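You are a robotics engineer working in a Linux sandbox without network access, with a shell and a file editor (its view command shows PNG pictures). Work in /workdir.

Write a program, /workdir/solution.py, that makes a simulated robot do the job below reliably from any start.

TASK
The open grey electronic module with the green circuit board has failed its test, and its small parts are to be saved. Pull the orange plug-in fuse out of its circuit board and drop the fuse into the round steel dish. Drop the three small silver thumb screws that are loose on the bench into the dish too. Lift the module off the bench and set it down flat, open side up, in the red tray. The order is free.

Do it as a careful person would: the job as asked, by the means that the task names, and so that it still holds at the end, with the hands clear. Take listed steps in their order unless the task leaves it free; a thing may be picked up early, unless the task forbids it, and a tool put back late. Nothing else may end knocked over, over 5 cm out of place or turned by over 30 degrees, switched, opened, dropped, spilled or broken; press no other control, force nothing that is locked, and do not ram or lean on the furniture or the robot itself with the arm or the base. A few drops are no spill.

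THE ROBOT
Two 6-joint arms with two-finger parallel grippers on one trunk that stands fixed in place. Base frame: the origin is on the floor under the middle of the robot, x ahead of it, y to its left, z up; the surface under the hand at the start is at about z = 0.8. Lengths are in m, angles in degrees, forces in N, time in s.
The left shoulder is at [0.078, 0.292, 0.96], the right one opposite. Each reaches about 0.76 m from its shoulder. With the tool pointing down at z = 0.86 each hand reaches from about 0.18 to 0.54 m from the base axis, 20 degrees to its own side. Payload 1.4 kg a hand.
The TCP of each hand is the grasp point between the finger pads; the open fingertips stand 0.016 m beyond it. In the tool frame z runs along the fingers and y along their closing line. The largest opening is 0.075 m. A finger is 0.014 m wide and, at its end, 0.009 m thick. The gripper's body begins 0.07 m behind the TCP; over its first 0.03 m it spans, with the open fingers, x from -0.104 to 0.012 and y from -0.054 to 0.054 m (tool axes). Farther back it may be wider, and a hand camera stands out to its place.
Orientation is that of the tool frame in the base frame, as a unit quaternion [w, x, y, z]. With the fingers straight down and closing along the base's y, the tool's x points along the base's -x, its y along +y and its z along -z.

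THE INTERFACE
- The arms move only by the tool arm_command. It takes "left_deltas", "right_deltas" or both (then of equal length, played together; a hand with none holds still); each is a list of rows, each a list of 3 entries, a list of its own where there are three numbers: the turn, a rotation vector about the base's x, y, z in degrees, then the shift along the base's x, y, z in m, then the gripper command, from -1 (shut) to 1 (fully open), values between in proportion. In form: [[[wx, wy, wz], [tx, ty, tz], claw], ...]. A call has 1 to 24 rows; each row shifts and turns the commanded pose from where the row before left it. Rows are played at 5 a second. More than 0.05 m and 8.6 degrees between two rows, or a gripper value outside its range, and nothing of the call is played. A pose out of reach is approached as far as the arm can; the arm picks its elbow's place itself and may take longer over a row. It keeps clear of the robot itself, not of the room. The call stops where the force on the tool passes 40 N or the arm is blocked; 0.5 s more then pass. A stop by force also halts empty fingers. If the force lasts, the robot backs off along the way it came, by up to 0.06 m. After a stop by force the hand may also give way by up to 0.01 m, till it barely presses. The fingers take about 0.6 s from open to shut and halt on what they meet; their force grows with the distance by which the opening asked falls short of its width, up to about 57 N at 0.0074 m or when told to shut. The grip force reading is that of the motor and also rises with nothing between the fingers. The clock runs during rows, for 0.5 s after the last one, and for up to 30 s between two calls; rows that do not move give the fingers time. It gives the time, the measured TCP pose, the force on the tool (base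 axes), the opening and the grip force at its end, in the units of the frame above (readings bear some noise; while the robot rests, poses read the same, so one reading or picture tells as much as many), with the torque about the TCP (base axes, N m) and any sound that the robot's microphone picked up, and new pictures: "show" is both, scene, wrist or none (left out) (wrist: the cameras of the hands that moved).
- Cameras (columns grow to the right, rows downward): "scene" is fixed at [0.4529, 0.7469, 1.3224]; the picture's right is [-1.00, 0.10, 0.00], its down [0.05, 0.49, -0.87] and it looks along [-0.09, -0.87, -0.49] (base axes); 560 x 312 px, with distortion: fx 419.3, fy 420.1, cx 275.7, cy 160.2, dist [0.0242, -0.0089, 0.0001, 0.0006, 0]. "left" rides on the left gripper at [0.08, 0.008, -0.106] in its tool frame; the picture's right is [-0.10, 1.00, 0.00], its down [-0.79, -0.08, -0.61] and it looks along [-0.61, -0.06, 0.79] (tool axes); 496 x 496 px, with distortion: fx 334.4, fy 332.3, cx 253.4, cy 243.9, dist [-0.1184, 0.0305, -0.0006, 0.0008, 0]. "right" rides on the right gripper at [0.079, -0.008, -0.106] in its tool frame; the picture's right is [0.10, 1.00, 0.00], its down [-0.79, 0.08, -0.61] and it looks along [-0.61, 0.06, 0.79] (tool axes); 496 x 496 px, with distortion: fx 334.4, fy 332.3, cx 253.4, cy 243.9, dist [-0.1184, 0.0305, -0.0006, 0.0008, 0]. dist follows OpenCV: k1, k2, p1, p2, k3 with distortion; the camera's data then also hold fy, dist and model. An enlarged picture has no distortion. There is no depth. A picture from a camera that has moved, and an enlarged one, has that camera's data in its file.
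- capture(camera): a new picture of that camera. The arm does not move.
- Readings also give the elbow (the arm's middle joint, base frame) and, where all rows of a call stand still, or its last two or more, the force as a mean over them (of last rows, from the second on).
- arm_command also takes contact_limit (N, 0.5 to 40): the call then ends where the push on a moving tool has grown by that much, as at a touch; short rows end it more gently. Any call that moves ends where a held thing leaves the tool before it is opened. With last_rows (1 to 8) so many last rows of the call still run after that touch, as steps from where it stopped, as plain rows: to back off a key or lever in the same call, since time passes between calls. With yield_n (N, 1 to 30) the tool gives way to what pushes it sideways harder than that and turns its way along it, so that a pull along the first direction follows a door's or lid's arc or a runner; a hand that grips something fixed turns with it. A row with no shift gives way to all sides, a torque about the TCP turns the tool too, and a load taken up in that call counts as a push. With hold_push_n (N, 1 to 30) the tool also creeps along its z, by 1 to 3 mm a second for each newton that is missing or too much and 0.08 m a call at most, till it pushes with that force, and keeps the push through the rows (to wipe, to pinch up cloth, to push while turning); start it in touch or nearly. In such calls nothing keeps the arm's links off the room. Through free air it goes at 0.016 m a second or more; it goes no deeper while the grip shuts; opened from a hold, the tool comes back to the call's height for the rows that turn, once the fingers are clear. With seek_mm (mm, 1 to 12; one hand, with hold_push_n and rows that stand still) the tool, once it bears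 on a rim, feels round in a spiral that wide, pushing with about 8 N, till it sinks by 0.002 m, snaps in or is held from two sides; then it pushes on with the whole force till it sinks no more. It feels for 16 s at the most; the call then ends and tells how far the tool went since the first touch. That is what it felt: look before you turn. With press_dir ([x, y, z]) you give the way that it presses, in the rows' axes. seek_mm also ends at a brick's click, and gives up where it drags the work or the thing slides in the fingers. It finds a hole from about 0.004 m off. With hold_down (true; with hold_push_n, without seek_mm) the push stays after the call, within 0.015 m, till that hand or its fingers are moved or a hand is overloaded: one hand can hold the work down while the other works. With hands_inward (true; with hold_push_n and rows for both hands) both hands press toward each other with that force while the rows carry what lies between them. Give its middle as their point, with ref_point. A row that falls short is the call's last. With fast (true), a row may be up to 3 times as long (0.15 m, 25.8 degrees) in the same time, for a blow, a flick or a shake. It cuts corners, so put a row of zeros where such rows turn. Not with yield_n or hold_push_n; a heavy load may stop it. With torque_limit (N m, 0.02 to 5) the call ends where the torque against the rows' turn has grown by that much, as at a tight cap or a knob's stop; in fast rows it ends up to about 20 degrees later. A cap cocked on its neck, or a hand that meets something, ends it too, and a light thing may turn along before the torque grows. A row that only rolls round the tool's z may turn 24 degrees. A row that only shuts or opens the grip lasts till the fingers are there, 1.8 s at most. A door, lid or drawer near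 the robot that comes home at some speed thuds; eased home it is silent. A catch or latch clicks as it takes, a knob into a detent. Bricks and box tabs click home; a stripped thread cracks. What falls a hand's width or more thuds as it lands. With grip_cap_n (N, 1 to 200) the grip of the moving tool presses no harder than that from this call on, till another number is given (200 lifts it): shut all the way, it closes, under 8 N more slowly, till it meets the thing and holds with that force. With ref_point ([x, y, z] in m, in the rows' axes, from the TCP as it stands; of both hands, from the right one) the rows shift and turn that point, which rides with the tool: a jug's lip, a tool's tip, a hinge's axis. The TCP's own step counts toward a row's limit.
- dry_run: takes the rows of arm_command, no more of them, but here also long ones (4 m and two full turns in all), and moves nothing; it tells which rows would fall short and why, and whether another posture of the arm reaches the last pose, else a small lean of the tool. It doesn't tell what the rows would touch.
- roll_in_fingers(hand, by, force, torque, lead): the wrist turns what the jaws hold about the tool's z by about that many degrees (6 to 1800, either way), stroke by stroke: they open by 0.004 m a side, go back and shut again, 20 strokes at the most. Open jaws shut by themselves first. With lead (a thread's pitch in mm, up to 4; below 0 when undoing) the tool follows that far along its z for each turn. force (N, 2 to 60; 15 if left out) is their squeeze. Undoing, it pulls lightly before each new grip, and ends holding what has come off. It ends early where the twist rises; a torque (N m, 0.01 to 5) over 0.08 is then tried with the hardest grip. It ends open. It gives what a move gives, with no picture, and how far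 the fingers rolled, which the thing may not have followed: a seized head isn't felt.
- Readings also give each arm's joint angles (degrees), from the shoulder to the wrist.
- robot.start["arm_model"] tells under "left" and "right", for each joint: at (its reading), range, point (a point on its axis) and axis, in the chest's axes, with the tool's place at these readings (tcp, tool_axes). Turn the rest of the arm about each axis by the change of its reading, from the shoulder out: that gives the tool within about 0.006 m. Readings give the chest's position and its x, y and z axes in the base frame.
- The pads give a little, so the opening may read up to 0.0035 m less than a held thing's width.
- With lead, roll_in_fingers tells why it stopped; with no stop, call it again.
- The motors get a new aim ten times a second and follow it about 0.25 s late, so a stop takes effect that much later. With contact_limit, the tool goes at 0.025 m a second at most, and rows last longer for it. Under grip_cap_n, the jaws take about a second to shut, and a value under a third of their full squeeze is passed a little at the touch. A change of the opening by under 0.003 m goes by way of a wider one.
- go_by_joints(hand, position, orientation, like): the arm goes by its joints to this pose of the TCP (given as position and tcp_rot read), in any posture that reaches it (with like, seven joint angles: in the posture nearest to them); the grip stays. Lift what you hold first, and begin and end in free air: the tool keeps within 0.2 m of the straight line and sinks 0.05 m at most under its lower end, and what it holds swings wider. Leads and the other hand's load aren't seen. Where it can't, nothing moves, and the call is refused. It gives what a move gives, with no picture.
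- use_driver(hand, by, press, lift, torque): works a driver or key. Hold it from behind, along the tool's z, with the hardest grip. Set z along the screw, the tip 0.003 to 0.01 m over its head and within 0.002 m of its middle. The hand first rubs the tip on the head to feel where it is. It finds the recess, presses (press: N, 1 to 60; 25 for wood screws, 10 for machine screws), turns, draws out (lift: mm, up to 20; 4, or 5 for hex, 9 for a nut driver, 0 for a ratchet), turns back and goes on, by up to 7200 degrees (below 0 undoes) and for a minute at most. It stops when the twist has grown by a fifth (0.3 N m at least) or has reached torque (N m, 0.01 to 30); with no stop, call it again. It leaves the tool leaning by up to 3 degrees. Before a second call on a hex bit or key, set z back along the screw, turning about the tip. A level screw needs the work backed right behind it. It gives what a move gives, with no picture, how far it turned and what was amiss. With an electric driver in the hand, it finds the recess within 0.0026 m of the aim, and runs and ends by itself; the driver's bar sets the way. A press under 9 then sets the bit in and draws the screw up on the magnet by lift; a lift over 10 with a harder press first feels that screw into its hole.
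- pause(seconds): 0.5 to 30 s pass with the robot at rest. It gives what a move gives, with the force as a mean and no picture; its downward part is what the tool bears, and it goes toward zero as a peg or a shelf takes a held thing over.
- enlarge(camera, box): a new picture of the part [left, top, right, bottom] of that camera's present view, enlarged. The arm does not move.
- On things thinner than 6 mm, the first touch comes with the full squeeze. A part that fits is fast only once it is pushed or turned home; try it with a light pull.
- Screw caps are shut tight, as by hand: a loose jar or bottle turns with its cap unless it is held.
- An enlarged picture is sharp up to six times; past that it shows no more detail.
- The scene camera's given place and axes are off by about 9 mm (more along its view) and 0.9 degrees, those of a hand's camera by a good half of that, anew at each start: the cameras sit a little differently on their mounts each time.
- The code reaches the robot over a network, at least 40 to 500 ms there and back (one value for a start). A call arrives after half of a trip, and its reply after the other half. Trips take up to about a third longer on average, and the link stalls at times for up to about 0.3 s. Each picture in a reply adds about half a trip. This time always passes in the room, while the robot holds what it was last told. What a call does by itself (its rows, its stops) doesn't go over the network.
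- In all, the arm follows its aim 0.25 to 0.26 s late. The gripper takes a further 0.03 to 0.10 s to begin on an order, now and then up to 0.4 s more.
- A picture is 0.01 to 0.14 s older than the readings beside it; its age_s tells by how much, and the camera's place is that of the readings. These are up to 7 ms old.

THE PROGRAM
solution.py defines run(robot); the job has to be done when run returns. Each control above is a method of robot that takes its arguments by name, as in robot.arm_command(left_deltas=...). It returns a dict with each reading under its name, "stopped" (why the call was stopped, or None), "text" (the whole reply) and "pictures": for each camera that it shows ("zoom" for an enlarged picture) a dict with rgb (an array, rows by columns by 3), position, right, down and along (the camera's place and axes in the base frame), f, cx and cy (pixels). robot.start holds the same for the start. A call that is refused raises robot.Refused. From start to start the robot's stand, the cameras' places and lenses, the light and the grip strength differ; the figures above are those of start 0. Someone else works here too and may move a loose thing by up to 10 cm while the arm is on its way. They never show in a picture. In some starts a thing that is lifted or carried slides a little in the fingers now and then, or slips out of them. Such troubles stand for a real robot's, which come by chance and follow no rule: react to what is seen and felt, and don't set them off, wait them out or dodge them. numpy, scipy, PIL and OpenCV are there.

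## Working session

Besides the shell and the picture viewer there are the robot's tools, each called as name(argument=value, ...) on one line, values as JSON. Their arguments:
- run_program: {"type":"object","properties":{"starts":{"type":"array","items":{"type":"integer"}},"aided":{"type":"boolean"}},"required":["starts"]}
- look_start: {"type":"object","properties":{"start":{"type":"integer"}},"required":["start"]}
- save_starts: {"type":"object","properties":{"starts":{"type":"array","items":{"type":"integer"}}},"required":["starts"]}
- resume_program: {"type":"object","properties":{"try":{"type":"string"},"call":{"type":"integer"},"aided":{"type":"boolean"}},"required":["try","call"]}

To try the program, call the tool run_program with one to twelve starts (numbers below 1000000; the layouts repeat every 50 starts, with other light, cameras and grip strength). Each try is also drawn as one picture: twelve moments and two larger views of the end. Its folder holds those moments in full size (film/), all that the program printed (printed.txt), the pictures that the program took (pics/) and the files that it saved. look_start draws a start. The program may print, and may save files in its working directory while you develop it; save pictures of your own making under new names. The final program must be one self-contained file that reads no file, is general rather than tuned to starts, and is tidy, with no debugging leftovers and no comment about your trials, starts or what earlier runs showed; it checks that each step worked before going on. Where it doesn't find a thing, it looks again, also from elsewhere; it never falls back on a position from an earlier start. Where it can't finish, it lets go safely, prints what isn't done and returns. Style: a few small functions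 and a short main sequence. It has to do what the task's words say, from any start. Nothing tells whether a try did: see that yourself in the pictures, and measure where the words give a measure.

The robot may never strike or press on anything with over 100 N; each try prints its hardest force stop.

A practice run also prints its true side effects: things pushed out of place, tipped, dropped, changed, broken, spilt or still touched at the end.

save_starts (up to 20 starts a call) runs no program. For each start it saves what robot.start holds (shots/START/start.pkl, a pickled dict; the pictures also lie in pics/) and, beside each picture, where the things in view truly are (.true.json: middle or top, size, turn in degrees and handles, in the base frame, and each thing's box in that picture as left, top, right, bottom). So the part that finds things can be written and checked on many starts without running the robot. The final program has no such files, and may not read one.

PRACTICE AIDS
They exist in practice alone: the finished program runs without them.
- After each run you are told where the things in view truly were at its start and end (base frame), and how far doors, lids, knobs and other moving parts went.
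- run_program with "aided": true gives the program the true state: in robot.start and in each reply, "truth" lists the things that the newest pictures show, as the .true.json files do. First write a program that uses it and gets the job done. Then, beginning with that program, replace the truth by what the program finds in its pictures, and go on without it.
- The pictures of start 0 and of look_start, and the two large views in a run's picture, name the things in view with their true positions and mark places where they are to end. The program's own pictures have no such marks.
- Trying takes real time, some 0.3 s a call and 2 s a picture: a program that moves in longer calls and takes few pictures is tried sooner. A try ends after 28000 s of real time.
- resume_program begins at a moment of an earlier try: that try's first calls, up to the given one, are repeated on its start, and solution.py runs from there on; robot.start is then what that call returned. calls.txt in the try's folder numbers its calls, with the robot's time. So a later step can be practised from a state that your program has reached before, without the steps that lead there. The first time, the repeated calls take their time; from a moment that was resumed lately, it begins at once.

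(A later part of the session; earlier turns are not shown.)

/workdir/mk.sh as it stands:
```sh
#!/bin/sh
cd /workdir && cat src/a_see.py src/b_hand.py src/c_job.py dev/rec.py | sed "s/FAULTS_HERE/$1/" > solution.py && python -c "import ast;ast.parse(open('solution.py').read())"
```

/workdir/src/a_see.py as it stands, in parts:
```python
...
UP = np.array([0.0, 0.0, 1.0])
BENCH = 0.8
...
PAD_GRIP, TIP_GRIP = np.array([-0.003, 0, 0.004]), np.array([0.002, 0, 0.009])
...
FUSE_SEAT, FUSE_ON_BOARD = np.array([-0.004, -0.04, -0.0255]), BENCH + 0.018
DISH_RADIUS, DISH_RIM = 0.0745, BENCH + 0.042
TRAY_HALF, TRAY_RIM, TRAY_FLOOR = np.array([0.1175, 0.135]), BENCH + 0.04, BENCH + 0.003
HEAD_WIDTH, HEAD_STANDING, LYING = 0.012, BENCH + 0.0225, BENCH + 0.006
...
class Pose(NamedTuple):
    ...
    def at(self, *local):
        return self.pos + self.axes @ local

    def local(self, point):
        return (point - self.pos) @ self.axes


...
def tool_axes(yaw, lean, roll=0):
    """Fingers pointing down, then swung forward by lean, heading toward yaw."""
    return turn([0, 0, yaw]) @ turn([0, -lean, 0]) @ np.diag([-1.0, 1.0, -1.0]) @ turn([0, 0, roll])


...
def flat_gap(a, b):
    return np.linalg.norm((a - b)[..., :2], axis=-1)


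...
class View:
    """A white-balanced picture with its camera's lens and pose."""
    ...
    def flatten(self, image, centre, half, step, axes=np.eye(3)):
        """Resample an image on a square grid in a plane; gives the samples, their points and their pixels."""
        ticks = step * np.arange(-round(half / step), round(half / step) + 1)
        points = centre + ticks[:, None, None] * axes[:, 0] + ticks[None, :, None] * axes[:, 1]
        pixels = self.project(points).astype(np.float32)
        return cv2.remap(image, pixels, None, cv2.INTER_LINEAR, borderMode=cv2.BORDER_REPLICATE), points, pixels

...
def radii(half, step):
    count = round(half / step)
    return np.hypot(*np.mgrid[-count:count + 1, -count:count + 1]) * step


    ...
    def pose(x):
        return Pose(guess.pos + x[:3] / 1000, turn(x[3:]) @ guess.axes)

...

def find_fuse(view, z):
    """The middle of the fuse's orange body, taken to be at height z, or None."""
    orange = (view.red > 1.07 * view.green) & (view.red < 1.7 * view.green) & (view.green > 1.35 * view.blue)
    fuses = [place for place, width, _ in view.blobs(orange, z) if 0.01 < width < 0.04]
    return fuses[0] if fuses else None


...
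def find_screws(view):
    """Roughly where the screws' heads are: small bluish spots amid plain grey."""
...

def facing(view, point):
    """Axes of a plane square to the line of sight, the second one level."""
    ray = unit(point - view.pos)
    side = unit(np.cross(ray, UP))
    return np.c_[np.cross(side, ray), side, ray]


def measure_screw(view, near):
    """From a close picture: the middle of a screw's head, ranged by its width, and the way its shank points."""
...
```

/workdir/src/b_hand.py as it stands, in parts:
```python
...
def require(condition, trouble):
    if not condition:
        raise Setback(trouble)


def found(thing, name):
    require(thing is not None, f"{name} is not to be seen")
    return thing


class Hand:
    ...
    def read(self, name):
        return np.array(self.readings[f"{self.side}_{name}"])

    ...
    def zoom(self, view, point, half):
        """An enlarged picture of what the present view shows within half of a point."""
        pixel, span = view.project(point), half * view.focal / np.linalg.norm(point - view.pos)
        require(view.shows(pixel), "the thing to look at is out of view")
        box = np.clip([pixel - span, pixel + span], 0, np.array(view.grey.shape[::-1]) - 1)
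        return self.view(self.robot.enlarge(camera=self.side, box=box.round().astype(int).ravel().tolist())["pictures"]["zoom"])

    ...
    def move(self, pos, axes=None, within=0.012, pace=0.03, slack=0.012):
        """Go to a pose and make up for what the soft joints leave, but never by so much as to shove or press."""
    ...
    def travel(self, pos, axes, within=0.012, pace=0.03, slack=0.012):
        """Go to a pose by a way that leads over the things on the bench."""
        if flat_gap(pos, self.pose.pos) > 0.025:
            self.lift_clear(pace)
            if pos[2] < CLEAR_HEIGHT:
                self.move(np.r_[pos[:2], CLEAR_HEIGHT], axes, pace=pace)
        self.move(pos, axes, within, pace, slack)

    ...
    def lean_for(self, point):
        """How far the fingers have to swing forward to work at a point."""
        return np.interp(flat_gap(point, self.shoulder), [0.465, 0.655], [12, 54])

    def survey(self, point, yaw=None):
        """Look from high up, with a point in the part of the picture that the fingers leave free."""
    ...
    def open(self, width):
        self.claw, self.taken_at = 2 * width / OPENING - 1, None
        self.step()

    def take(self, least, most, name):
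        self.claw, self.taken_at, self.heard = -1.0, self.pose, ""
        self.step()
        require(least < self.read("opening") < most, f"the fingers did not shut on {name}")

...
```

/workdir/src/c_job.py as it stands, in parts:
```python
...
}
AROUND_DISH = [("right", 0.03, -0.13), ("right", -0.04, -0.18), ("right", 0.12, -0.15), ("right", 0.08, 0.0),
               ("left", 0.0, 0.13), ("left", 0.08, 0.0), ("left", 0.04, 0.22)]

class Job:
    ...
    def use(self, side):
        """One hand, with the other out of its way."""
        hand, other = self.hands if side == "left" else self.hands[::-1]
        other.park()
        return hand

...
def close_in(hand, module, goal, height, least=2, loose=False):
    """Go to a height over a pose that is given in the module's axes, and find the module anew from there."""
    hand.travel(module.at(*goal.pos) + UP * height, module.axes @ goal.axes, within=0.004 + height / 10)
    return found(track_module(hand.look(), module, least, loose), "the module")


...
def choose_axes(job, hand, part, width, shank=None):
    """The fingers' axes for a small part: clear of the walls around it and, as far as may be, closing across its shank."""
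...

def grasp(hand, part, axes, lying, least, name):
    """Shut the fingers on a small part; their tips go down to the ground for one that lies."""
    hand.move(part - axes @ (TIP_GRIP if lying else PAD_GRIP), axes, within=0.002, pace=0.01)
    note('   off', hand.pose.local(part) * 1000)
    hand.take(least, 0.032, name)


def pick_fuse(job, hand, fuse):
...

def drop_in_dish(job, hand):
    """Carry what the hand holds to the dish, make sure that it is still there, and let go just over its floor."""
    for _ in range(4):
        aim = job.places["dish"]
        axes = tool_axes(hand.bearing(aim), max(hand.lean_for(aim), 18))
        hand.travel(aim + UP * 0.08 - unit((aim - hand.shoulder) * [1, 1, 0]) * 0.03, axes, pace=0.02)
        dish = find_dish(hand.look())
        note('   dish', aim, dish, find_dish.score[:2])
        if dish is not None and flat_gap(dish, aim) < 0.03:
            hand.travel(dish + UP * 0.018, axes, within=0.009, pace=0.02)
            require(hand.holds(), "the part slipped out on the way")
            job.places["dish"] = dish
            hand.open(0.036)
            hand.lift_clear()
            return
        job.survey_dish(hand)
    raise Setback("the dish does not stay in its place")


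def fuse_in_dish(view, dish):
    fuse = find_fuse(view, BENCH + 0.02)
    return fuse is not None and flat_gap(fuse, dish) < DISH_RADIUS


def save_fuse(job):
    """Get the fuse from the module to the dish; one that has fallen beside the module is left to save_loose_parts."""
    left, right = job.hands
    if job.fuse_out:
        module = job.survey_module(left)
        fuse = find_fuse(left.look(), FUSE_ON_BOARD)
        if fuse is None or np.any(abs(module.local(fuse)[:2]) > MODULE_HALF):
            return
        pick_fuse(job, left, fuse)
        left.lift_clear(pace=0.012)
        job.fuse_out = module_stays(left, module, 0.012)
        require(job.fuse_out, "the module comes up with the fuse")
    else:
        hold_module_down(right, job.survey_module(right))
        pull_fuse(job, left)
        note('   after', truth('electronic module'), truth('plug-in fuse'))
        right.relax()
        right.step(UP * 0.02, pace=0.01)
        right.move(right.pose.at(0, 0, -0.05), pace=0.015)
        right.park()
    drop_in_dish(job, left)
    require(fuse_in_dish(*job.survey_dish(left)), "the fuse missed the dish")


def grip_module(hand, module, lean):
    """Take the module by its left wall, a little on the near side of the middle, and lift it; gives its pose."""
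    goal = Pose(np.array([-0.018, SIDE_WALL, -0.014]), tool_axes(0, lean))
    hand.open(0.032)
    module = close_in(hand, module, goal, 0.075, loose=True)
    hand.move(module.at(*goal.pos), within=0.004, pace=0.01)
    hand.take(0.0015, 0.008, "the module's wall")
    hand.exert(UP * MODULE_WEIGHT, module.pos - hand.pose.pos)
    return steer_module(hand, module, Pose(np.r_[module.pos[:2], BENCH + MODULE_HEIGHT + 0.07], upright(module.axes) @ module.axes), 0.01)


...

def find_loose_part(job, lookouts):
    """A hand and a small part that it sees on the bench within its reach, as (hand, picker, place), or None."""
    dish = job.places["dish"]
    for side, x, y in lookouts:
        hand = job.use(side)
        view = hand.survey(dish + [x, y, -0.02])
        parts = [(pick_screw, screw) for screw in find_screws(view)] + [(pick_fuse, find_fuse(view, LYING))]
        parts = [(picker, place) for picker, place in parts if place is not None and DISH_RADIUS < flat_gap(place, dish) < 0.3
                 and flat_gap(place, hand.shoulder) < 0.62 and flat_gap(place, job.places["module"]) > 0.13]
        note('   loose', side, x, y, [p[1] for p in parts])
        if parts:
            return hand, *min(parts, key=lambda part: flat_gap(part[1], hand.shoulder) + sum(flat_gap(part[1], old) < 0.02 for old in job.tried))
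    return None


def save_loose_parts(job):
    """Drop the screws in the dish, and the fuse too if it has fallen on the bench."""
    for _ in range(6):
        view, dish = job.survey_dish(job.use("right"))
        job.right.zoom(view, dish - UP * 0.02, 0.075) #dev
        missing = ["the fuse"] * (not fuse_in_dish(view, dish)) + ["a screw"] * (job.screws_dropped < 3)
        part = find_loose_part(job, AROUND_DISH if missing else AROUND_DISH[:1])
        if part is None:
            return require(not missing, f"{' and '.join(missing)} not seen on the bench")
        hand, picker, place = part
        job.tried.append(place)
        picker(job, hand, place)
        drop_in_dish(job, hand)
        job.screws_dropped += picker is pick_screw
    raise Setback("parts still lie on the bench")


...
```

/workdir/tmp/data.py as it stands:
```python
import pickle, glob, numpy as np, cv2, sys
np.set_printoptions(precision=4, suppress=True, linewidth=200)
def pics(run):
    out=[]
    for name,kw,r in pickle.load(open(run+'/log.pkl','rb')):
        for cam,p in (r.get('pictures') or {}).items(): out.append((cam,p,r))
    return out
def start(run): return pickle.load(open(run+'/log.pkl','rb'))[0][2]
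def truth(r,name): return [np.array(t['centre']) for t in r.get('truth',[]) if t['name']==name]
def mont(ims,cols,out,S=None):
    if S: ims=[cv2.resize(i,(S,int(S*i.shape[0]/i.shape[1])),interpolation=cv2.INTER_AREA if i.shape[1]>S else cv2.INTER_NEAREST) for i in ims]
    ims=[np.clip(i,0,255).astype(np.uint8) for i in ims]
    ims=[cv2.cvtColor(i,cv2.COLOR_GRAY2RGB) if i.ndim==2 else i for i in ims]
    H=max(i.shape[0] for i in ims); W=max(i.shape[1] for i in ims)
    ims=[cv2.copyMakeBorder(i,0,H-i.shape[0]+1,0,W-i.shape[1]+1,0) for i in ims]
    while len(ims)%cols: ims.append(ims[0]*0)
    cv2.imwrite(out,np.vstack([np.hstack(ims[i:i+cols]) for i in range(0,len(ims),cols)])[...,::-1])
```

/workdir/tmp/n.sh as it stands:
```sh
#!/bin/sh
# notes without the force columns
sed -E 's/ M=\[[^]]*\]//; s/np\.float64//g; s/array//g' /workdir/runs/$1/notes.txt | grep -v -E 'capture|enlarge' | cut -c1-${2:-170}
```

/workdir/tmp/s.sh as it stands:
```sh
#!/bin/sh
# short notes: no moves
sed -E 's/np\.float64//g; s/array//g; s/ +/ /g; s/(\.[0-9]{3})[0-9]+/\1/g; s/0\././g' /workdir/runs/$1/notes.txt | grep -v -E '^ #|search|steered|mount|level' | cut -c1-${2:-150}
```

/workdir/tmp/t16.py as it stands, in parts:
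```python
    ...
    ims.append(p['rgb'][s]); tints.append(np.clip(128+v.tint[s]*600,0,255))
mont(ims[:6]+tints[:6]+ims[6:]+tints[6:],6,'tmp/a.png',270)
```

```bash
cd /workdir && cat > tmp/t18.py <<'E'
import sys; sys.path.insert(0,'tmp')
from data import *
ims=[]
P=[p for c,p,r in pics('runs/017_start20')]; ims+=[P[-2]['rgb'],P[-1]['rgb']]
P=[p for c,p,r in pics('runs/017_start27')]; ims+=[P[-9]['rgb'],P[-1]['rgb']]
L=[p for c,p,r in pics('runs/017_start27') if c=='left']
import re
N=open('runs/017_start27/notes.txt').read(); i=N.index('SETBACK the module is not to be'); k=int(re.findall(r'#(\d+) capture',N[:i])[-1])
log=pickle.load(open('runs/017_start27/log.pkl','rb')); ims.append(log[k][2]['pictures']['left']['rgb'])
N=open('runs/017_start29/notes.txt').read(); i=N.index('SETBACK the module is not to be'); k2=int(re.findall(r'#(\d+) capture',N[:i])[-1])
log=pickle.load(open('runs/017_start29/log.pkl','rb')); ims.append(log[k2][2]['pictures']['left']['rgb']); print(k,k2)
mont(ims,3,'tmp/a.png',440)
E
python tmp/t18.py; sh tmp/s.sh 017_start29 | sed -n '/FAULT module/,/== save_l/p'
```

```text
73 92
FAULT module .261
SETBACK the left arm lost the module (injected)
 module left [.593 .119 .901] [-.267 -.143 -.825] [([.573, .119, .87], -93.0, 0)]
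SETBACK the module is not to be seen
 module left [.593 .122 .901] [-.169 .194 -.397] [([.573, .119, .87], -93.0, 0)]
 track 2 1.0 [.594 .114 .903] [-. -. -1.]
 track 3 4.3 [.715 .066 .928] [ .5 -.5 -6. ]
 watch tray [.698 .063 .803 ] -2.5 [.227 .262] module [.017 .003 .125] [ .5 -.5 -3.5] [([.684, .075, .904], -94.0, 2)]
 track 3 .0 [.713 .065 .884] [ .6 . -3. ]
 watch tray [.698 .063 .803 ] -2.5 [.226 .262] module [.014 .002 .081] [ .6 . -.5] [([.68, .073, .861], -91.0, 1)]
 down [([.676, .072, .834], -9.0, 0)]
 track 4 1.6 [.709 .066 .856] [-.4 .6 -2.3]
 watch tray [.698 .063 .803 ] -2.5 [.227 .262] module [.010 .003 .053] [-.4 .6 .2] [([.676, .072, .834], -9.0, 0)]
== save_loose_parts
```

View /workdir/tmp/a.png

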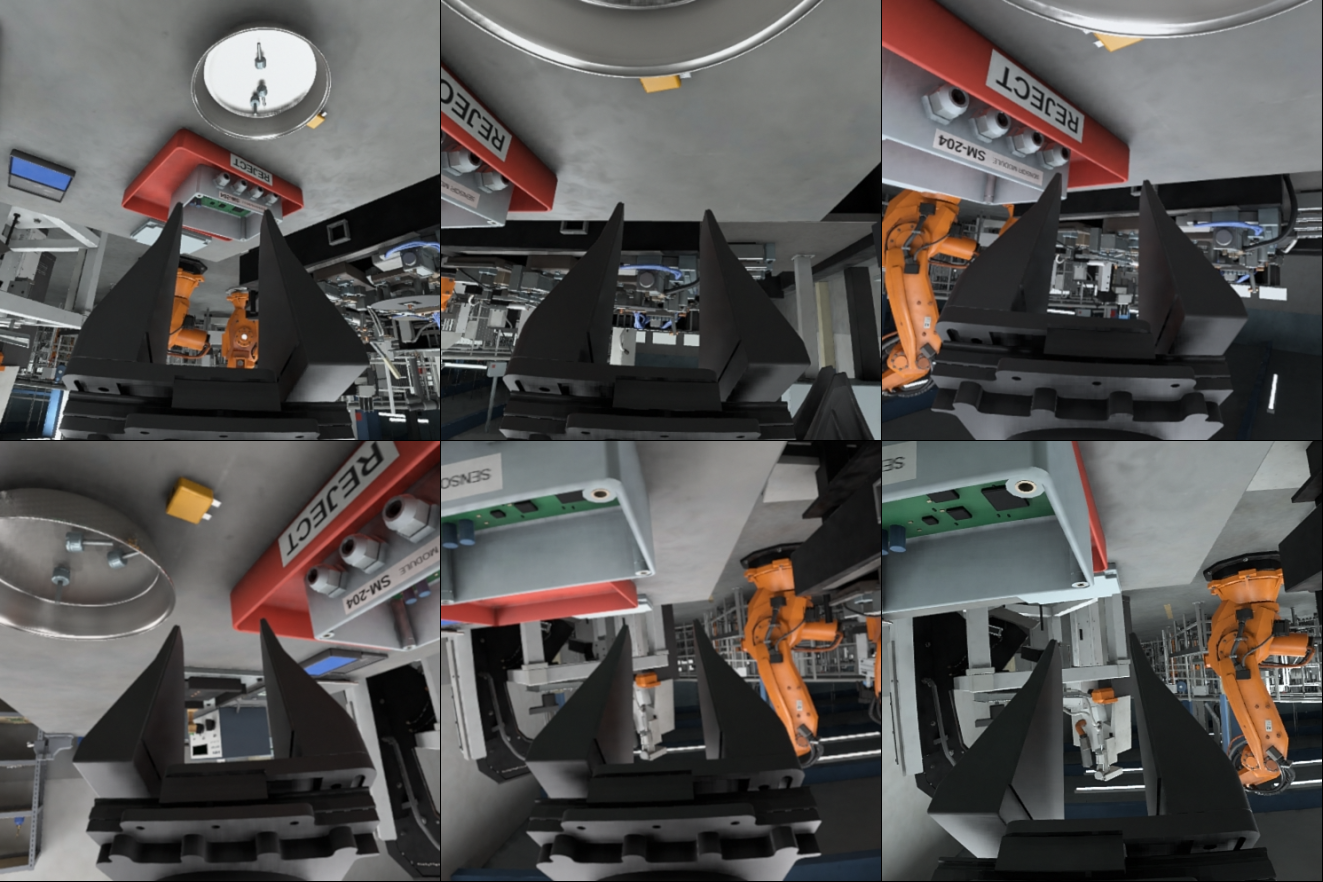

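```bash
cd /workdir && cat > tmp/sub.py <<'E'
def sub(path,pairs):
    s=open(path).read()
    for a,b in pairs:
        assert s.count(a)==1,(path,a,s.count(a))
        s=s.replace(a,b)
    open(path,'w').write(s)
def cut(path,a,b,new):
    s=open(path).read(); i=s.index(a); j=s.index(b,i); open(path,'w').write(s[:i]+new+s[j:])
E
python - <<'E'
import sys; sys.path.insert(0,'tmp')
from sub import *
sub('src/a_see.py',[('def find_fuse(view, z):','def find_fuse(view, z, least=0.01):'),('if 0.01 < width < 0.04]','if least < width < 0.04]'),
('''    """The middle of the fuse's orange body, taken to be at height z, or None."""''','''    """The middle of the fuse's orange body, taken to be at height z, if at least so wide a patch of it shows; or None."""''')])
cut('src/c_job.py','def grasp(hand','def drop_in_dish','''def look_at_fuse(hand, near):
    """The fuse's place, taken anew unless a wall hides part of it."""
    fuse = find_fuse(hand.look(), near[2], least=0.02)
    note('   loose fuse', near, fuse, truth('plug-in fuse'))
    require(fuse is None or flat_gap(fuse, near) < 0.03, "the fuse is no longer in its place")
    return near if fuse is None else fuse, None


def look_at_screw(hand, near):
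    """The place of the screw's head and, if it lies, the way its shank points."""
    view = hand.look()
    screws = [screw for screw in find_screws(view) if flat_gap(screw, near) < 0.04]
    require(screws, "the screw is no longer in its place")
    near = min(screws, key=lambda screw: flat_gap(screw, near))
    head, shank = found(measure_screw(hand.zoom(view, near, 0.035), near), "the screw")
    require(LYING - 0.012 < head[2] < HEAD_STANDING + 0.012, "what was taken for a screw is none")
    return head, shank if head[2] < (HEAD_STANDING + LYING) / 2 else None


def pick_part(job, hand, name, part):
    """Close in on a loose part, looking twice, and take it; the fingertips go down to the ground for one that lies."""
    look, width = (look_at_fuse, 0.04) if name == "fuse" else (look_at_screw, 0.032)
    shank = None
    hand.open(width)
    for height, within in ((0.09, 0.012), (0.04, 0.003)):
        axes = choose_axes(job, hand, part, width, shank)
        hand.travel(part - axes @ PAD_GRIP + UP * height, axes, within)
        part, shank = look(hand, part)
    hand.move(part - axes @ (PAD_GRIP if name == "screw" and shank is None else TIP_GRIP), axes, within=0.002, pace=0.01)
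    note('   off', hand.pose.local(part) * 1000)
    hand.take(0.002, 0.032, f"the {name}")


''')
sub('src/c_job.py',[
('pick_fuse(job, left, fuse)','pick_part(job, left, "fuse", fuse)'),
('''    module = close_in(hand, module, goal, 0.075, loose=True)
    hand.move(module.at(*goal.pos), within=0.004, pace=0.01)
    hand.take(0.0015''','''    module = close_in(hand, module, Pose(goal.pos, tool_axes(0, max(hand.lean_for(module.pos), 30))), 0.075, loose=True)
    hand.move(module.at(*goal.pos) + UP * 0.04, module.axes @ goal.axes)
    hand.move(module.at(*goal.pos), within=0.004, pace=0.01)
    hand.take(0.0015'''),
('''AROUND_DISH = [("right", 0.03, -0.13), ("right", -0.04, -0.18), ("right", 0.12, -0.15), ("right", 0.08, 0.0),
               ("left", 0.0, 0.13), ("left", 0.08, 0.0), ("left", 0.04, 0.22)]''',
'''AROUND_DISH = [(0.03, -0.13), (0.02, 0.11), (0.06, 0.22), (0.1, 0.01), (0.1, -0.01), (-0.04, -0.18), (0.12, -0.18)]'''),
('''        hand, picker, place = part
        job.tried.append(place)
        picker(job, hand, place)
        drop_in_dish(job, hand)
        job.screws_dropped += picker is pick_screw
''','''        hand, name, place = part
        job.tried.append(place)
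        pick_part(job, hand, name, place)
        drop_in_dish(job, hand)
        job.screws_dropped += name == "screw"
'''),
])
cut('src/c_job.py','def find_loose_part','def save_loose_parts','''def find_loose_part(job, lookouts):
    """Each hand looks on its own side of the dish; gives (hand, name, place) of a small part on the bench, or None."""
    dish = job.places["dish"]
    for x, y in lookouts:
        hand = job.use("left" if y > 0 else "right")
        view = hand.survey(dish + [x, y, -0.02])
        parts = [("screw", screw) for screw in find_screws(view)] + [("fuse", find_fuse(view, LYING))]
        parts = [(name, place) for name, place in parts if place is not None and DISH_RADIUS < flat_gap(place, dish) < 0.3
                 and (place - dish)[1] * np.sign(y) > -0.015 and flat_gap(place, job.places["module"]) > 0.13]
        note('   loose', x, y, [p[1] for p in parts])
        if parts:
            return hand, *min(parts, key=lambda part: flat_gap(part[1], hand.shoulder) + sum(flat_gap(part[1], old) < 0.02 for old in job.tried))
    return None


''')
E
./mk.sh "fuse=(0.03,0.13,1), module=(0.15,0.33,1), screw=(0.12,0.24,2)"; cat > tmp/t19.py <<'E'
import sys; sys.path.insert(0,'tmp')
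from data import *
def note(*a): pass
exec(open('src/a_see.py').read())
ims=[];t=[]
for run in sorted(glob.glob('runs/017_*')):
    Z=[p for c,p,r in pics(run) if c=='zoom' and p['position'][2]>1.07 and 900<p['f']<2500 and p['position'][1]<0]
    Z=[p for p in Z if (np.array(p['rgb'])>200).mean()>0.15]
    for p in Z[-1:]: ims.append(p['rgb']); t.append(np.clip(128+View(p).tint*600,0,255)); print(p['f'],p['rgb'].shape)
mont(ims+t,len(ims),'tmp/a.png',330)
E
python tmp/t19.py
```

```text
1154.8 (496, 496, 3)
1161.5 (496, 496, 3)
1062.5 (496, 496, 3)
1106.4 (496, 496, 3)
```

View /workdir/tmp/a.png

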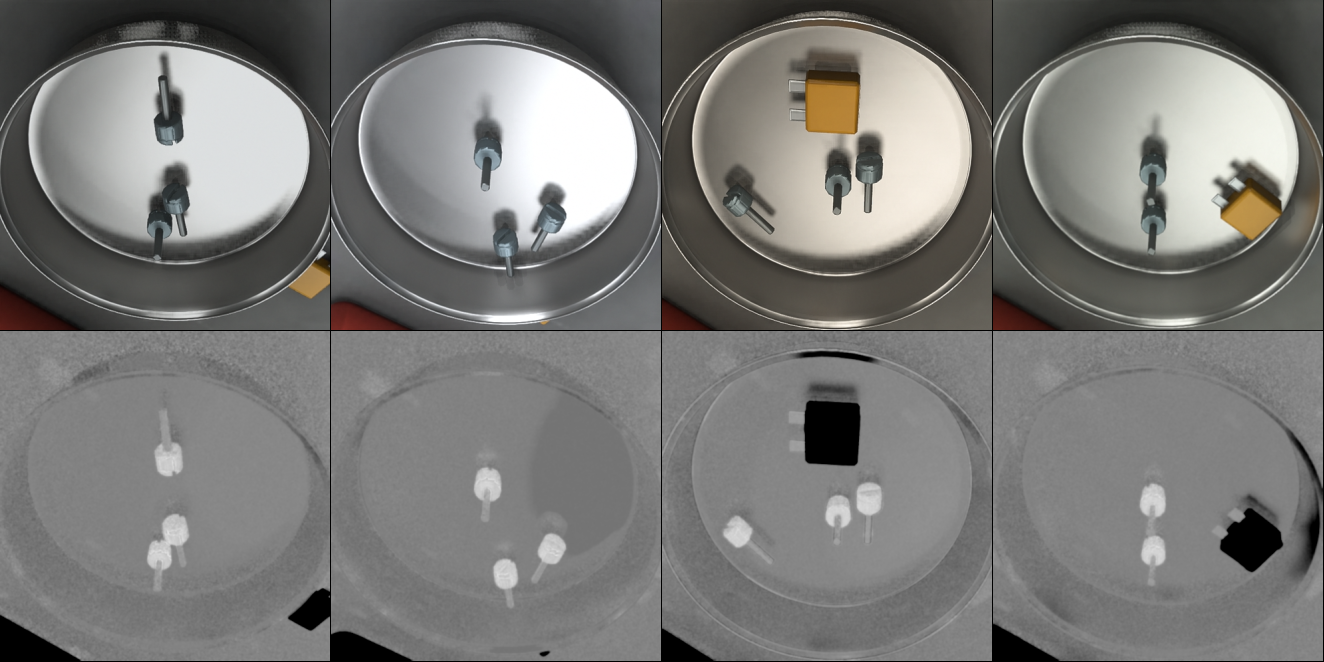

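```bash
cd /workdir && python - <<'E'
import sys; sys.path.insert(0,'tmp')
from sub import *
sub('src/a_see.py',[('def facing(view, point):','''def count_screws(view, dish):
    """How many screws' heads an enlarged picture shows in the dish."""
    step = 0.0005
    tint, grey = (view.flatten(image, np.r_[dish[:2], DISH_FLOOR + 0.006], 0.07, step)[0] for image in (view.tint, view.grey))
    floor = radii(0.07, step) < 0.066
    heads = floor & (tint > 0.08) & (grey < 0.85 * np.percentile(grey[floor], 90))
    heads = cv2.morphologyEx(heads.astype(np.uint8), cv2.MORPH_CLOSE, np.ones((3, 3)))
    depth, count = cv2.distanceTransform(heads, cv2.DIST_L2, 5) * step, 0
    while depth.max() > 0.0037:
        cv2.circle(depth, cv2.minMaxLoc(depth)[3], round(0.009 / step), 0, cv2.FILLED)
        count += 1
    return count


def facing(view, point):'''),
('DISH_RADIUS, DISH_RIM = 0.0745, BENCH + 0.042','DISH_RADIUS, DISH_RIM, DISH_FLOOR = 0.0745, BENCH + 0.042, BENCH + 0.014')])
sub('src/c_job.py',[('''        job.right.zoom(view, dish - UP * 0.02, 0.075) #dev
        missing = ["the fuse"] * (not fuse_in_dish(view, dish)) + ["a screw"] * (job.screws_dropped < 3)
        part = find_loose_part(job, AROUND_DISH if missing else AROUND_DISH[:1])
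        if part is None:
            return require(not missing, f"{' and '.join(missing)} not seen on the bench")
''','''        close = job.right.zoom(view, dish - UP * 0.02, 0.075)
        has_fuse, screws = fuse_in_dish(close, dish), count_screws(close, dish)
        note('   count', has_fuse, screws, sum(flat_gap(np.array(t[0]), dish) < 0.075 and t[0][2] > 0.816 for t in truth('lid thumb screw')))
        part = find_loose_part(job, AROUND_DISH[:1] if has_fuse and screws >= 3 else AROUND_DISH)
        if part is None:
            require(has_fuse, "the fuse is neither in the dish nor on the bench")
            return require(max(screws, job.screws_dropped) >= 3, "a screw is neither in the dish nor on the bench")
'''),('find_fuse(view, BENCH + 0.02)','find_fuse(view, DISH_FLOOR + 0.006)')])
E
./mk.sh "fuse=(0.03,0.13,1), module=(0.15,0.33,1), screw=(0.12,0.24,2)"; sed -i 's/s\/0\\.\/.\/g/s\/\\b0\\.\/.\/g/' tmp/s.sh; cat tmp/s.sh
```

```text
#!/bin/sh
# short notes: no moves
sed -E 's/np\.float64//g; s/array//g; s/ +/ /g; s/(\.[0-9]{3})[0-9]+/\1/g; s/\b0\././g' /workdir/runs/$1/notes.txt | grep -v -E '^ #|search|steered|mount|level' | cut -c1-${2:-150}
```

run_program(starts=[30,31,32,33,34,35], aided=true)

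```text
start 30: the program ran to its end; ended at 495 s after 357 calls; force stops 1, the hardest at 40 N; side effects: module screw on the floor; picture: runs/018_start30/film.png
truly, at the start (base frame, m): electronic module middle [0.438, 0.12, 0.83], turned -90.0 degrees; plug-in fuse middle [0.446, 0.08, 0.828], turned -90.0 degrees; steel parts dish middle [0.43, -0.09, 0.821], turned -90.0 degrees; lid thumb screw middle [0.38, -0.22, 0.813], turned -90.0 degrees; lid thumb screw middle [0.46, -0.23, 0.813], turned -90.0 degrees; lid thumb screw middle [0.54, -0.21, 0.813], turned -90.0 degrees; reject tray middle [0.68, 0.02, 0.82], turned -90.0 degrees; left bench drawer middle [0.42, -0.2, 0.675], slid to 0.0 (shut 0.0, open 0.36)
truly, at the end (base frame, m): electronic module middle [0.689, 0.024, 0.834], turned -89.0 degrees; plug-in fuse middle [0.444, -0.105, 0.819], turned 173.0 degrees; steel parts dish middle [0.446, -0.064, 0.821], turned -74.0 degrees; lid thumb screw middle [0.402, -0.074, 0.82], turned -57.0 degrees; lid thumb screw middle [0.462, -0.075, 0.82], turned 176.0 degrees; reject tray middle [0.68, 0.02, 0.82], turned -90.0 degrees; left bench drawer middle [0.42, -0.2, 0.675], slid to 0.0 (shut 0.0, open 0.36)
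truly, parts that move: left bench drawer slides from 0 (shut) to 360 (open) mm: 0 at the start, 0 to 0 on the way, 0 at the end; contact pins slides from 0 (shut) to 2 (open) mm: -0 at the start, -0 to -0 on the way, -0 at the end; bench scale tare button slides from 0 (shut) to 2 (open) mm: -0 at the start, -0 to -0 on the way, -0 at the end; red nest clamp turns from -2 (shut) to 95 (open) degrees: 95 at the start, 95 to 95 on the way, 95 at the end
save_fuse: the left arm lost the fuse (injected)
save_fuse: the left hand did not get to its place
save_fuse: the left arm stopped in row 3 (left hand): the force on the tool passed its limit at 40 N (the read
stow_module: the left arm lost the module (injected)
save_loose_parts: the right arm lost the screw (injected)
save_loose_parts: the right arm lost the screw (injected)
save_loose_parts: the fingers did not shut on the screw
save_loose_parts: the right arm stopped in row 4 (right hand): the held thing left the tool; the commanded pos
save_loose_parts: a screw is neither in the dish nor on the bench
not done: save_loose_parts

start 31: the program ran to its end; ended at 491 s after 320 calls; force stops 0; side effects: none; picture: runs/018_start31/film.png
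truly, at the start (base frame, m): electronic module middle [0.438, 0.22, 0.83], turned -90.0 degrees; plug-in fuse middle [0.446, 0.18, 0.828], turned -90.0 degrees; steel parts dish middle [0.43, 0.01, 0.821], turned -90.0 degrees; lid thumb screw middle [0.38, -0.12, 0.813], turned -90.0 degrees; lid thumb screw middle [0.46, -0.13, 0.813], turned -90.0 degrees; lid thumb screw middle [0.54, -0.11, 0.813], turned -90.0 degrees; reject tray middle [0.68, 0.12, 0.82], turned -90.0 degrees; left bench drawer middle [0.42, -0.1, 0.675], slid to 0.0 (shut 0.0, open 0.36); red nest clamp middle [0.66, -0.529, 1.022], turned to 95.0 degrees (shut -2.0, open 95.0)
truly, at the end (base frame, m): electronic module middle [0.685, 0.125, 0.834], turned -90.0 degrees; plug-in fuse middle [0.721, 0.094, 0.828], turned -118.0 degrees; steel parts dish middle [0.43, 0.01, 0.821], turned -90.0 degrees; lid thumb screw middle [0.408, 0.027, 0.82], turned -110.0 degrees; lid thumb screw middle [0.389, 0.006, 0.827], turned -84.0 degrees; lid thumb screw middle [0.43, 0.014, 0.82], turned -54.0 degrees; reject tray middle [0.693, 0.119, 0.82], turned -91.0 degrees; red nest clamp middle [0.66, -0.529, 1.022], turned to 95.0 degrees (shut -2.0, open 95.0); left bench drawer middle [0.42, -0.1, 0.675], slid to 0.0 (shut 0.0, open 0.36)
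truly, parts that move: left bench drawer slides from 0 (shut) to 360 (open) mm: 0 at the start, 0 to 0 on the way, 0 at the end; red nest clamp turns from -2 (shut) to 95 (open) degrees: 95 at the start, 95 to 95 on the way, 95 at the end; contact pins slides from 0 (shut) to 2 (open) mm: -0 at the start, -0 to -0 on the way, -0 at the end
save_fuse: the left arm lost the fuse (injected)
save_fuse: the left hand did not get to its place
save_fuse: the left hand did not get to its place
save_fuse: the left hand did not get to its place
save_fuse: the left hand did not get to its place
not done: save_fuse
stow_module: the left arm lost the module (injected)
save_loose_parts: the right arm lost the screw (injected)
save_loose_parts: the right arm lost the screw (injected)
save_loose_parts: the fuse is neither in the dish nor on the bench
save_loose_parts: the fuse is neither in the dish nor on the bench
save_loose_parts: the fuse is neither in the dish nor on the bench
not done: save_loose_parts

start 32: the program ran to its end; ended at 559 s after 346 calls; force stops 0; side effects: module was dropped, not set down; picture: runs/018_start32/film.png
truly, at the start (base frame, m): electronic module middle [0.488, 0.17, 0.83], turned -90.0 degrees; plug-in fuse middle [0.496, 0.13, 0.828], turned -90.0 degrees; steel parts dish middle [0.48, -0.04, 0.821], turned -90.0 degrees; lid thumb screw middle [0.43, -0.17, 0.813], turned -90.0 degrees; lid thumb screw middle [0.51, -0.18, 0.813], turned -90.0 degrees; lid thumb screw middle [0.59, -0.16, 0.813], turned -90.0 degrees; reject tray middle [0.73, 0.07, 0.82], turned -90.0 degrees; left bench drawer middle [0.47, -0.15, 0.675], slid to 0.0 (shut 0.0, open 0.36)
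truly, at the end (base frame, m): electronic module middle [0.703, 0.086, 0.834], turned -92.0 degrees; plug-in fuse middle [0.732, 0.044, 0.822], turned -89.0 degrees; steel parts dish middle [0.48, -0.04, 0.821], turned -90.0 degrees; lid thumb screw middle [0.478, -0.047, 0.827], turned 67.0 degrees; lid thumb screw middle [0.471, -0.027, 0.82], turned 91.0 degrees; lid thumb screw middle [0.504, -0.057, 0.82], turned -2.0 degrees; reject tray middle [0.73, 0.07, 0.82], turned -90.0 degrees; left bench drawer middle [0.47, -0.15, 0.675], slid to 0.0 (shut 0.0, open 0.36)
truly, parts that move: left bench drawer slides from 0 (shut) to 360 (open) mm: 0 at the start, 0 to 0 on the way, 0 at the end; contact pins slides from 0 (shut) to 2 (open) mm: -0 at the start, -0 to -0 on the way, -0 at the end; bench scale tare button slides from 0 (shut) to 2 (open) mm: -0 at the start, -0 to -0 on the way, -0 at the end; red nest clamp turns from -2 (shut) to 95 (open) degrees: 95 at the start, 95 to 95 on the way, 95 at the end
save_fuse: the left arm lost the fuse (injected)
save_fuse: the left hand did not get to its place
save_fuse: the left hand did not get to its place
save_fuse: the module comes up with the fuse
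save_fuse: the fingers did not shut on the fuse
not done: save_fuse
stow_module: the left arm stopped in row 8 (left hand): the held thing left the tool; the commanded pose is no
stow_module: the left arm lost the module (injected)
save_loose_parts: the right arm lost the screw (injected)
save_loose_parts: the right arm lost the screw (injected)
save_loose_parts: the fuse is neither in the dish nor on the bench
save_loose_parts: the fuse is neither in the dish nor on the bench
save_loose_parts: the fuse is neither in the dish nor on the bench
not done: save_loose_parts

start 33: the program ran to its end; ended at 489 s after 313 calls; force stops 0; side effects: module doesn't lie flat; picture: runs/018_start33/film.png
truly, at the start (base frame, m): electronic module middle [0.388, 0.17, 0.83], turned -90.0 degrees; plug-in fuse middle [0.396, 0.13, 0.828], turned -90.0 degrees; steel parts dish middle [0.38, -0.04, 0.821], turned -90.0 degrees; lid thumb screw middle [0.33, -0.17, 0.813], turned -90.0 degrees; lid thumb screw middle [0.41, -0.18, 0.813], turned -90.0 degrees; lid thumb screw middle [0.49, -0.16, 0.813], turned -90.0 degrees; reject tray middle [0.63, 0.07, 0.82], turned -90.0 degrees; ink pad middle [0.81, -0.215, 0.808], turned -90.0 degrees
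truly, at the end (base frame, m): electronic module middle [0.469, 0.11, 0.85], turned -90.0 degrees; plug-in fuse middle [0.45, 0.04, 0.824], turned -172.0 degrees; steel parts dish middle [0.378, -0.045, 0.821], turned -91.0 degrees; lid thumb screw middle [0.364, -0.064, 0.82], turned -54.0 degrees; lid thumb screw middle [0.382, -0.087, 0.82], turned 160.0 degrees; lid thumb screw middle [0.363, -0.019, 0.82], turned -76.0 degrees; reject tray middle [0.632, 0.071, 0.82], turned -90.0 degrees; red nest clamp middle [0.61, -0.579, 1.022], turned to 95.0 degrees (shut -2.0, open 95.0)
truly, parts that move: left bench drawer slides from 0 (shut) to 360 (open) mm: 0 at the start, 0 to 0 on the way, 0 at the end; red nest clamp turns from -2 (shut) to 95 (open) degrees: 95 at the start, 95 to 95 on the way, 95 at the end; contact pins slides from 0 (shut) to 2 (open) mm: -0 at the start, -0 to -0 on the way, -0 at the end; bench scale tare button slides from 0 (shut) to 2 (open) mm: -0 at the start, -0 to -0 on the way, -0 at the end
save_fuse: the left arm lost the fuse (injected)
save_fuse: the left hand did not get to its place
save_fuse: the left hand did not get to its place
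save_fuse: the left hand did not get to its place
save_fuse: the left hand did not get to its place
not done: save_fuse
stow_module: the left arm lost the module (injected)
stow_module: the module is not to be seen
stow_module: the module's rim is not to be seen
stow_module: the module's rim is not to be seen
stow_module: the module's rim is not to be seen
not done: stow_module
save_loose_parts: the right arm lost the screw (injected)
save_loose_parts: the right arm lost the screw (injected)
save_loose_parts: the fuse is neither in the dish nor on the bench
save_loose_parts: the fuse is neither in the dish nor on the bench
save_loose_parts: the fuse is neither in the dish nor on the bench
not done: save_loose_parts

start 34: the program ran to its end; ended at 516 s after 311 calls; force stops 0; side effects: none; picture: runs/018_start34/film.png
truly, at the start (base frame, m): electronic module middle [0.438, 0.17, 0.83], turned -90.0 degrees; plug-in fuse middle [0.446, 0.13, 0.828], turned -90.0 degrees; steel parts dish middle [0.43, -0.04, 0.821], turned -90.0 degrees; lid thumb screw middle [0.38, -0.17, 0.813], turned -90.0 degrees; lid thumb screw middle [0.46, -0.18, 0.813], turned -90.0 degrees; lid thumb screw middle [0.54, -0.16, 0.813], turned -90.0 degrees; reject tray middle [0.68, 0.07, 0.82], turned -90.0 degrees; left bench drawer middle [0.42, -0.15, 0.675], slid to 0.0 (shut 0.0, open 0.36)
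truly, at the end (base frame, m): electronic module middle [0.668, 0.076, 0.834], turned -89.0 degrees; plug-in fuse middle [0.676, 0.036, 0.832], turned -89.0 degrees; steel parts dish middle [0.43, -0.04, 0.821], turned -90.0 degrees; lid thumb screw middle [0.397, -0.047, 0.82], turned -12.0 degrees; lid thumb screw middle [0.414, -0.043, 0.827], turned 152.0 degrees; lid thumb screw middle [0.453, -0.044, 0.827], turned -128.0 degrees; reject tray middle [0.68, 0.07, 0.82], turned -90.0 degrees; left bench drawer middle [0.42, -0.15, 0.675], slid to 0.0 (shut 0.0, open 0.36); red nest clamp middle [0.66, -0.579, 1.022], turned to 95.0 degrees (shut -2.0, open 95.0)
truly, parts that move: left bench drawer slides from 0 (shut) to 360 (open) mm: 0 at the start, 0 to 0 on the way, 0 at the end; contact pins slides from 0 (shut) to 2 (open) mm: -0 at the start, -0 to -0 on the way, -0 at the end; bench scale tare button slides from 0 (shut) to 2 (open) mm: -0 at the start, -0 to -0 on the way, -0 at the end; red nest clamp turns from -2 (shut) to 95 (open) degrees: 95 at the start, 95 to 95 on the way, 95 at the end
save_fuse: the fuse is not in its holder
save_fuse: the left hand did not get to its place
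save_fuse: the left hand did not get to its place
save_fuse: the left hand did not get to its place
save_fuse: the left hand did not get to its place
not done: save_fuse
stow_module: the left arm lost the module (injected)
save_loose_parts: the right arm lost the screw (injected)
save_loose_parts: the right arm lost the screw (injected)
save_loose_parts: the fuse is neither in the dish nor on the bench
save_loose_parts: the fuse is neither in the dish nor on the bench
save_loose_parts: the fuse is neither in the dish nor on the bench
not done: save_loose_parts

start 35: the program ran to its end; ended at 543 s after 353 calls; force stops 0; side effects: none; picture: runs/018_start35/film.png
truly, at the start (base frame, m): electronic module middle [0.438, 0.22, 0.83], turned -90.0 degrees; plug-in fuse middle [0.446, 0.18, 0.828], turned -90.0 degrees; steel parts dish middle [0.43, 0.01, 0.821], turned -90.0 degrees; lid thumb screw middle [0.38, -0.12, 0.813], turned -90.0 degrees; lid thumb screw middle [0.46, -0.13, 0.813], turned -90.0 degrees; lid thumb screw middle [0.54, -0.11, 0.813], turned -90.0 degrees; reject tray middle [0.68, 0.12, 0.82], turned -90.0 degrees; left bench drawer middle [0.42, -0.1, 0.675], slid to 0.0 (shut 0.0, open 0.36); red nest clamp middle [0.66, -0.529, 1.022], turned to 95.0 degrees (shut -2.0, open 95.0)
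truly, at the end (base frame, m): electronic module middle [0.674, 0.125, 0.834], turned -90.0 degrees; steel parts dish middle [0.43, 0.01, 0.821], turned -90.0 degrees; lid thumb screw middle [0.414, 0.011, 0.827], turned -65.0 degrees; lid thumb screw middle [0.442, 0.018, 0.827], turned -77.0 degrees; lid thumb screw middle [0.419, -0.036, 0.82], turned 25.0 degrees; reject tray middle [0.678, 0.12, 0.82], turned -90.0 degrees; red nest clamp middle [0.66, -0.529, 1.022], turned to 95.0 degrees (shut -2.0, open 95.0); left bench drawer middle [0.42, -0.1, 0.675], slid to 0.0 (shut 0.0, open 0.36)
truly, parts that move: left bench drawer slides from 0 (shut) to 360 (open) mm: 0 at the start, 0 to 0 on the way, 0 at the end; red nest clamp turns from -2 (shut) to 95 (open) degrees: 95 at the start, 95 to 95 on the way, 95 at the end; contact pins slides from 0 (shut) to 2 (open) mm: -0 at the start, -0 to -0 on the way, -0 at the end
save_fuse: the left arm lost the fuse (injected)
save_fuse: the left hand did not get to its place
save_fuse: the left hand did not get to its place
save_fuse: the left hand did not get to its place
save_fuse: the left hand did not get to its place
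not done: save_fuse
stow_module: the left arm lost the module (injected)
save_loose_parts: the right arm lost the screw (injected)
save_loose_parts: the right arm lost the screw (injected)
save_loose_parts: the fingers did not shut on the screw
save_loose_parts: the fuse is neither in the dish nor on the bench
save_loose_parts: the fuse is neither in the dish nor on the bench
not done: save_loose_parts
```

```bash
cd /workdir && sed -i 's/| cut -c1-${2:-170}/| sed -E "s\/ +\/ \/g; s\/ gf=[0-9]+\/\/" | cut -c1-${2:-170}/' tmp/n.sh; sh tmp/n.sh 018_start35 150 | sed -n '/FAULT fuse/,/SETBACK the left hand/p' | tail -16; sh tmp/n.sh 018_start34 150 | sed -n '/hold \[/,/SETBACK the left hand/p' | grep -v search; cat > tmp/pic.py <<'E'
"""pic.py OUT COLS SIZE run:call ..."""
import sys; sys.path.insert(0,'tmp')
from data import *
ims=[];L={}
for a in sys.argv[4:]:
    run,k=a.split(':'); L.setdefault(run,pickle.load(open('runs/'+run+'/log.pkl','rb')))
    k=int(k)
    while not L[run][k][2].get('pictures'): k+=1
    ims.append(list(L[run][k][2]['pictures'].values())[0]['rgb'])
mont(ims,int(sys.argv[2]),sys.argv[1],int(sys.argv[3]))
E
```

```text
 #55 t=90 L d=[-52.0, -133.0, 18.0] p=[442.4, 162.6, 902.7] rv=[-0.6, -11.1, -5.6] F=[2.9, 0.2, -0.9] op=0.1 {'stopped': 'lost the fuse (injected)'}
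SETBACK the left arm lost the fuse (injected)
 #56 t=92 L d=[0.0, 0.0, 0.0] p=[441.7, 162.9, 902.8] rv=[-0.5, -11.0, -5.6] F=[0.7, 0.3, -0.6] op=32.1 
 #57 t=95 L d=[-161.0, 185.0, 91.0] p=[285.0, 346.9, 997.7] rv=[0.7, -13.4, -0.3] F=[1.8, 0.4, 0.9] op=32.1 
 #58 t=97 L d=[103.0, -140.0, 33.0] p=[384.1, 207.9, 1031.8] rv=[-1.3, -14.2, -0.7] F=[-3.2, 2.0, -3.0] op=32.1 
 search left module [0.456 0.2173 0.86 ] [0.4473 0.227 0.825 ]
 module left [0.4558 0.2169 0.8603] [-0.0736 -0.0019 -1.6171] [([0.438, 0.22, 0.83], -90.0, 0)]
 #62 t=101 L d=[0.0, 0.0, 0.0] p=[384.3, 208.4, 1031.9] rv=[-1.3, -14.2, -0.6] F=[-0.1, 0.0, -0.1] op=40.1 
 #63 t=104 L d=[41.0, -49.0, -124.0] p=[423.9, 160.0, 910.8] rv=[-2.6, -9.4, -43.7] F=[-1.4, 1.5, 0.9] op=40.1 
 #64 t=105 L d=[2.0, 1.0, -6.0] p=[425.0, 158.5, 904.1] rv=[-4.7, -8.9, -44.5] F=[-3.2, 0.0, 0.1] op=40.1 
 loose fuse [0.4278 0.1542 0.818 ] [0.4265 0.1516 0.818 ] [([0.419, 0.159, 0.822], -124.0, 126)]
 #66 t=107 L d=[-0.0, -0.0, -49.0] p=[428.0, 157.7, 873.8] rv=[-5.3, -9.3, -51.6] F=[1.5, 0.0, 10.6] op=40.1 
 #67 t=108 L d=[-3.0, 0.0, -18.0] p=[427.7, 157.0, 873.0] rv=[-5.8, -10.0, -51.9] F=[1.6, 1.1, 18.2] op=40.1 
 #68 t=110 L d=[-3.0, 1.0, -18.0] p=[427.8, 157.2, 871.9] rv=[-6.4, -10.0, -52.1] F=[-4.5, 3.5, 22.6] op=40.1 
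 #69 t=111 L d=[4.0, -1.0, 24.0] p=[428.2, 157.3, 872.7] rv=[-6.4, -8.9, -52.2] F=[-4.9, 3.9, 12.5] op=40.1 
SETBACK the left hand did not get to its place
 hold [-0.7439 -1.9358 5.0332] [([0.438, 0.17, 0.83], -90.0, 0)]
 #32 t=56 L d=[113.0, -176.0, 42.0] p=[386.6, 169.9, 1036.3] rv=[-4.3, -19.3, 0.0] F=[-4.1, 2.5, -2.6] op=75.1 
 module left [0.4603 0.1664 0.8595] [ 0.1112 -0.1853 -0.6295] [([0.438, 0.17, 0.83], -90.0, 0)]
 #35 t=59 L d=[0.0, 0.0, 0.0] p=[386.6, 169.5, 1036.4] rv=[-4.1, -19.5, 0.2] F=[-0.4, 0.1, 0.2] op=33.3 
 #36 t=61 L d=[60.0, -43.0, -124.0] p=[445.3, 129.9, 914.8] rv=[-3.2, -11.9, 0.0] F=[-3.2, 1.2, -0.8] op=33.3 
 #37 t=63 L d=[1.0, -3.0, -12.0] p=[448.3, 124.9, 903.6] rv=[-3.8, -11.7, 0.0] F=[-1.5, 1.5, 0.5] op=33.3 
 track 2 0.0 [0.4582 0.1667 0.8595] [ 0.1 -0.2 -0.6]
 #39 t=65 L d=[-4.0, 2.0, -33.0] p=[445.5, 126.0, 874.1] rv=[-3.7, -11.7, 0.0] F=[1.3, 0.0, 1.9] op=33.3 
 track 2 0.0 [0.4578 0.1663 0.8599] [ 0.1 -0.2 -0.5]
SETBACK the fuse is not in its holder
 #42 t=68 L d=[0.0, 0.0, 38.0] p=[439.8, 127.9, 898.2] rv=[-3.0, -10.0, 0.0] F=[0.7, 0.2, -2.0] op=33.3 
 #43 t=70 L d=[6.0, -2.0, 14.0] p=[446.0, 123.1, 912.8] rv=[-3.7, -11.6, 0.1] F=[0.3, -0.2, -2.0] op=33.3 
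 #44 t=73 L d=[-171.0, 222.0, 84.0] p=[280.7, 343.1, 1002.2] rv=[-3.8, -15.5, 0.8] F=[1.7, -0.4, 2.4] op=33.3 
 #45 t=75 R d=[17.0, 19.0, 45.0] p=[413.9, 86.5, 879.1] rv=[55.4, -12.4, -28.3] F=[-0.9, -1.6, 1.3] op=0.1 
 #46 t=77 R d=[0.0, 0.0, 37.0] p=[410.7, 83.4, 899.8] rv=[54.0, -11.3, -28.9] F=[0.3, 0.2, -2.4] op=0.1 
 #47 t=78 R d=[3.0, 3.0, 16.0] p=[415.2, 85.8, 916.0] rv=[55.2, -12.5, -28.5] F=[-1.9, -1.6, -3.6] op=0.1 
 #48 t=83 R d=[-142.0, -433.0, 85.0] p=[273.1, -343.8, 1008.3] rv=[2.5, -12.7, -0.6] F=[0.7, 1.6, -2.3] op=0.1 
 #49 t=85 L d=[106.0, -184.0, 37.0] p=[383.1, 161.8, 1039.5] rv=[-3.9, -19.2, 0.2] F=[-3.1, 2.2, -2.6] op=33.3 
 module left [0.4606 0.1662 0.8597] [-0.0663 -0.1892 -0.7405] [([0.438, 0.17, 0.83], -90.0, 0)]
 #53 t=89 L d=[0.0, 0.0, 0.0] p=[383.5, 161.7, 1039.1] rv=[-3.7, -19.0, 0.5] F=[0.5, 0.3, 0.7] op=40.3 
 #54 t=92 L d=[72.0, -36.0, -127.0] p=[454.5, 125.4, 914.7] rv=[-5.7, -10.6, -22.2] F=[-6.4, 1.1, -2.0] op=40.3 
 #55 t=93 L d=[1.0, 0.0, -5.0] p=[456.2, 125.2, 905.9] rv=[-5.8, -11.3, -22.7] F=[3.4, -1.5, 0.2] op=40.3 
 loose fuse [0.464 0.124 0.818] [0.46 0.1223 0.818 ] [([0.446, 0.13, 0.828], -90.0, 0)]
 #57 t=95 L d=[-5.0, -1.0, -46.0] p=[454.0, 124.0, 868.4] rv=[-7.1, -12.3, -30.0] F=[4.0, -1.0, 2.7] op=40.3 
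 #58 t=96 L d=[-3.0, 0.0, -8.0] p=[452.2, 124.6, 860.3] rv=[-7.0, -12.1, -30.0] F=[-0.8, 0.0, 2.1] op=40.3 
 loose fuse [0.46 0.1223 0.818 ] [0.4608 0.119 0.818 ] [([0.446, 0.13, 0.828], -90.0, 0)]
 #60 t=99 L d=[3.0, -5.0, -34.0] p=[454.4, 121.6, 841.5] rv=[-7.0, -11.9, -30.2] F=[1.0, 1.5, 9.3] op=40.2 
 #61 t=100 L d=[1.0, -2.0, -16.0] p=[454.3, 121.1, 840.2] rv=[-7.0, -11.6, -30.2] F=[-8.1, 6.7, 12.8] op=40.2 
 #62 t=102 L d=[1.0, -2.0, -14.0] p=[455.1, 120.4, 839.3] rv=[-7.3, -11.7, -30.1] F=[-2.7, 5.0, 19.6] op=40.2 
 #63 t=104 L d=[-1.0, 2.0, 19.0] p=[455.1, 120.9, 840.6] rv=[-7.3, -11.7, -30.1] F=[0.6, 2.2, 13.6] op=40.2 
SETBACK the left hand did not get to its place
```

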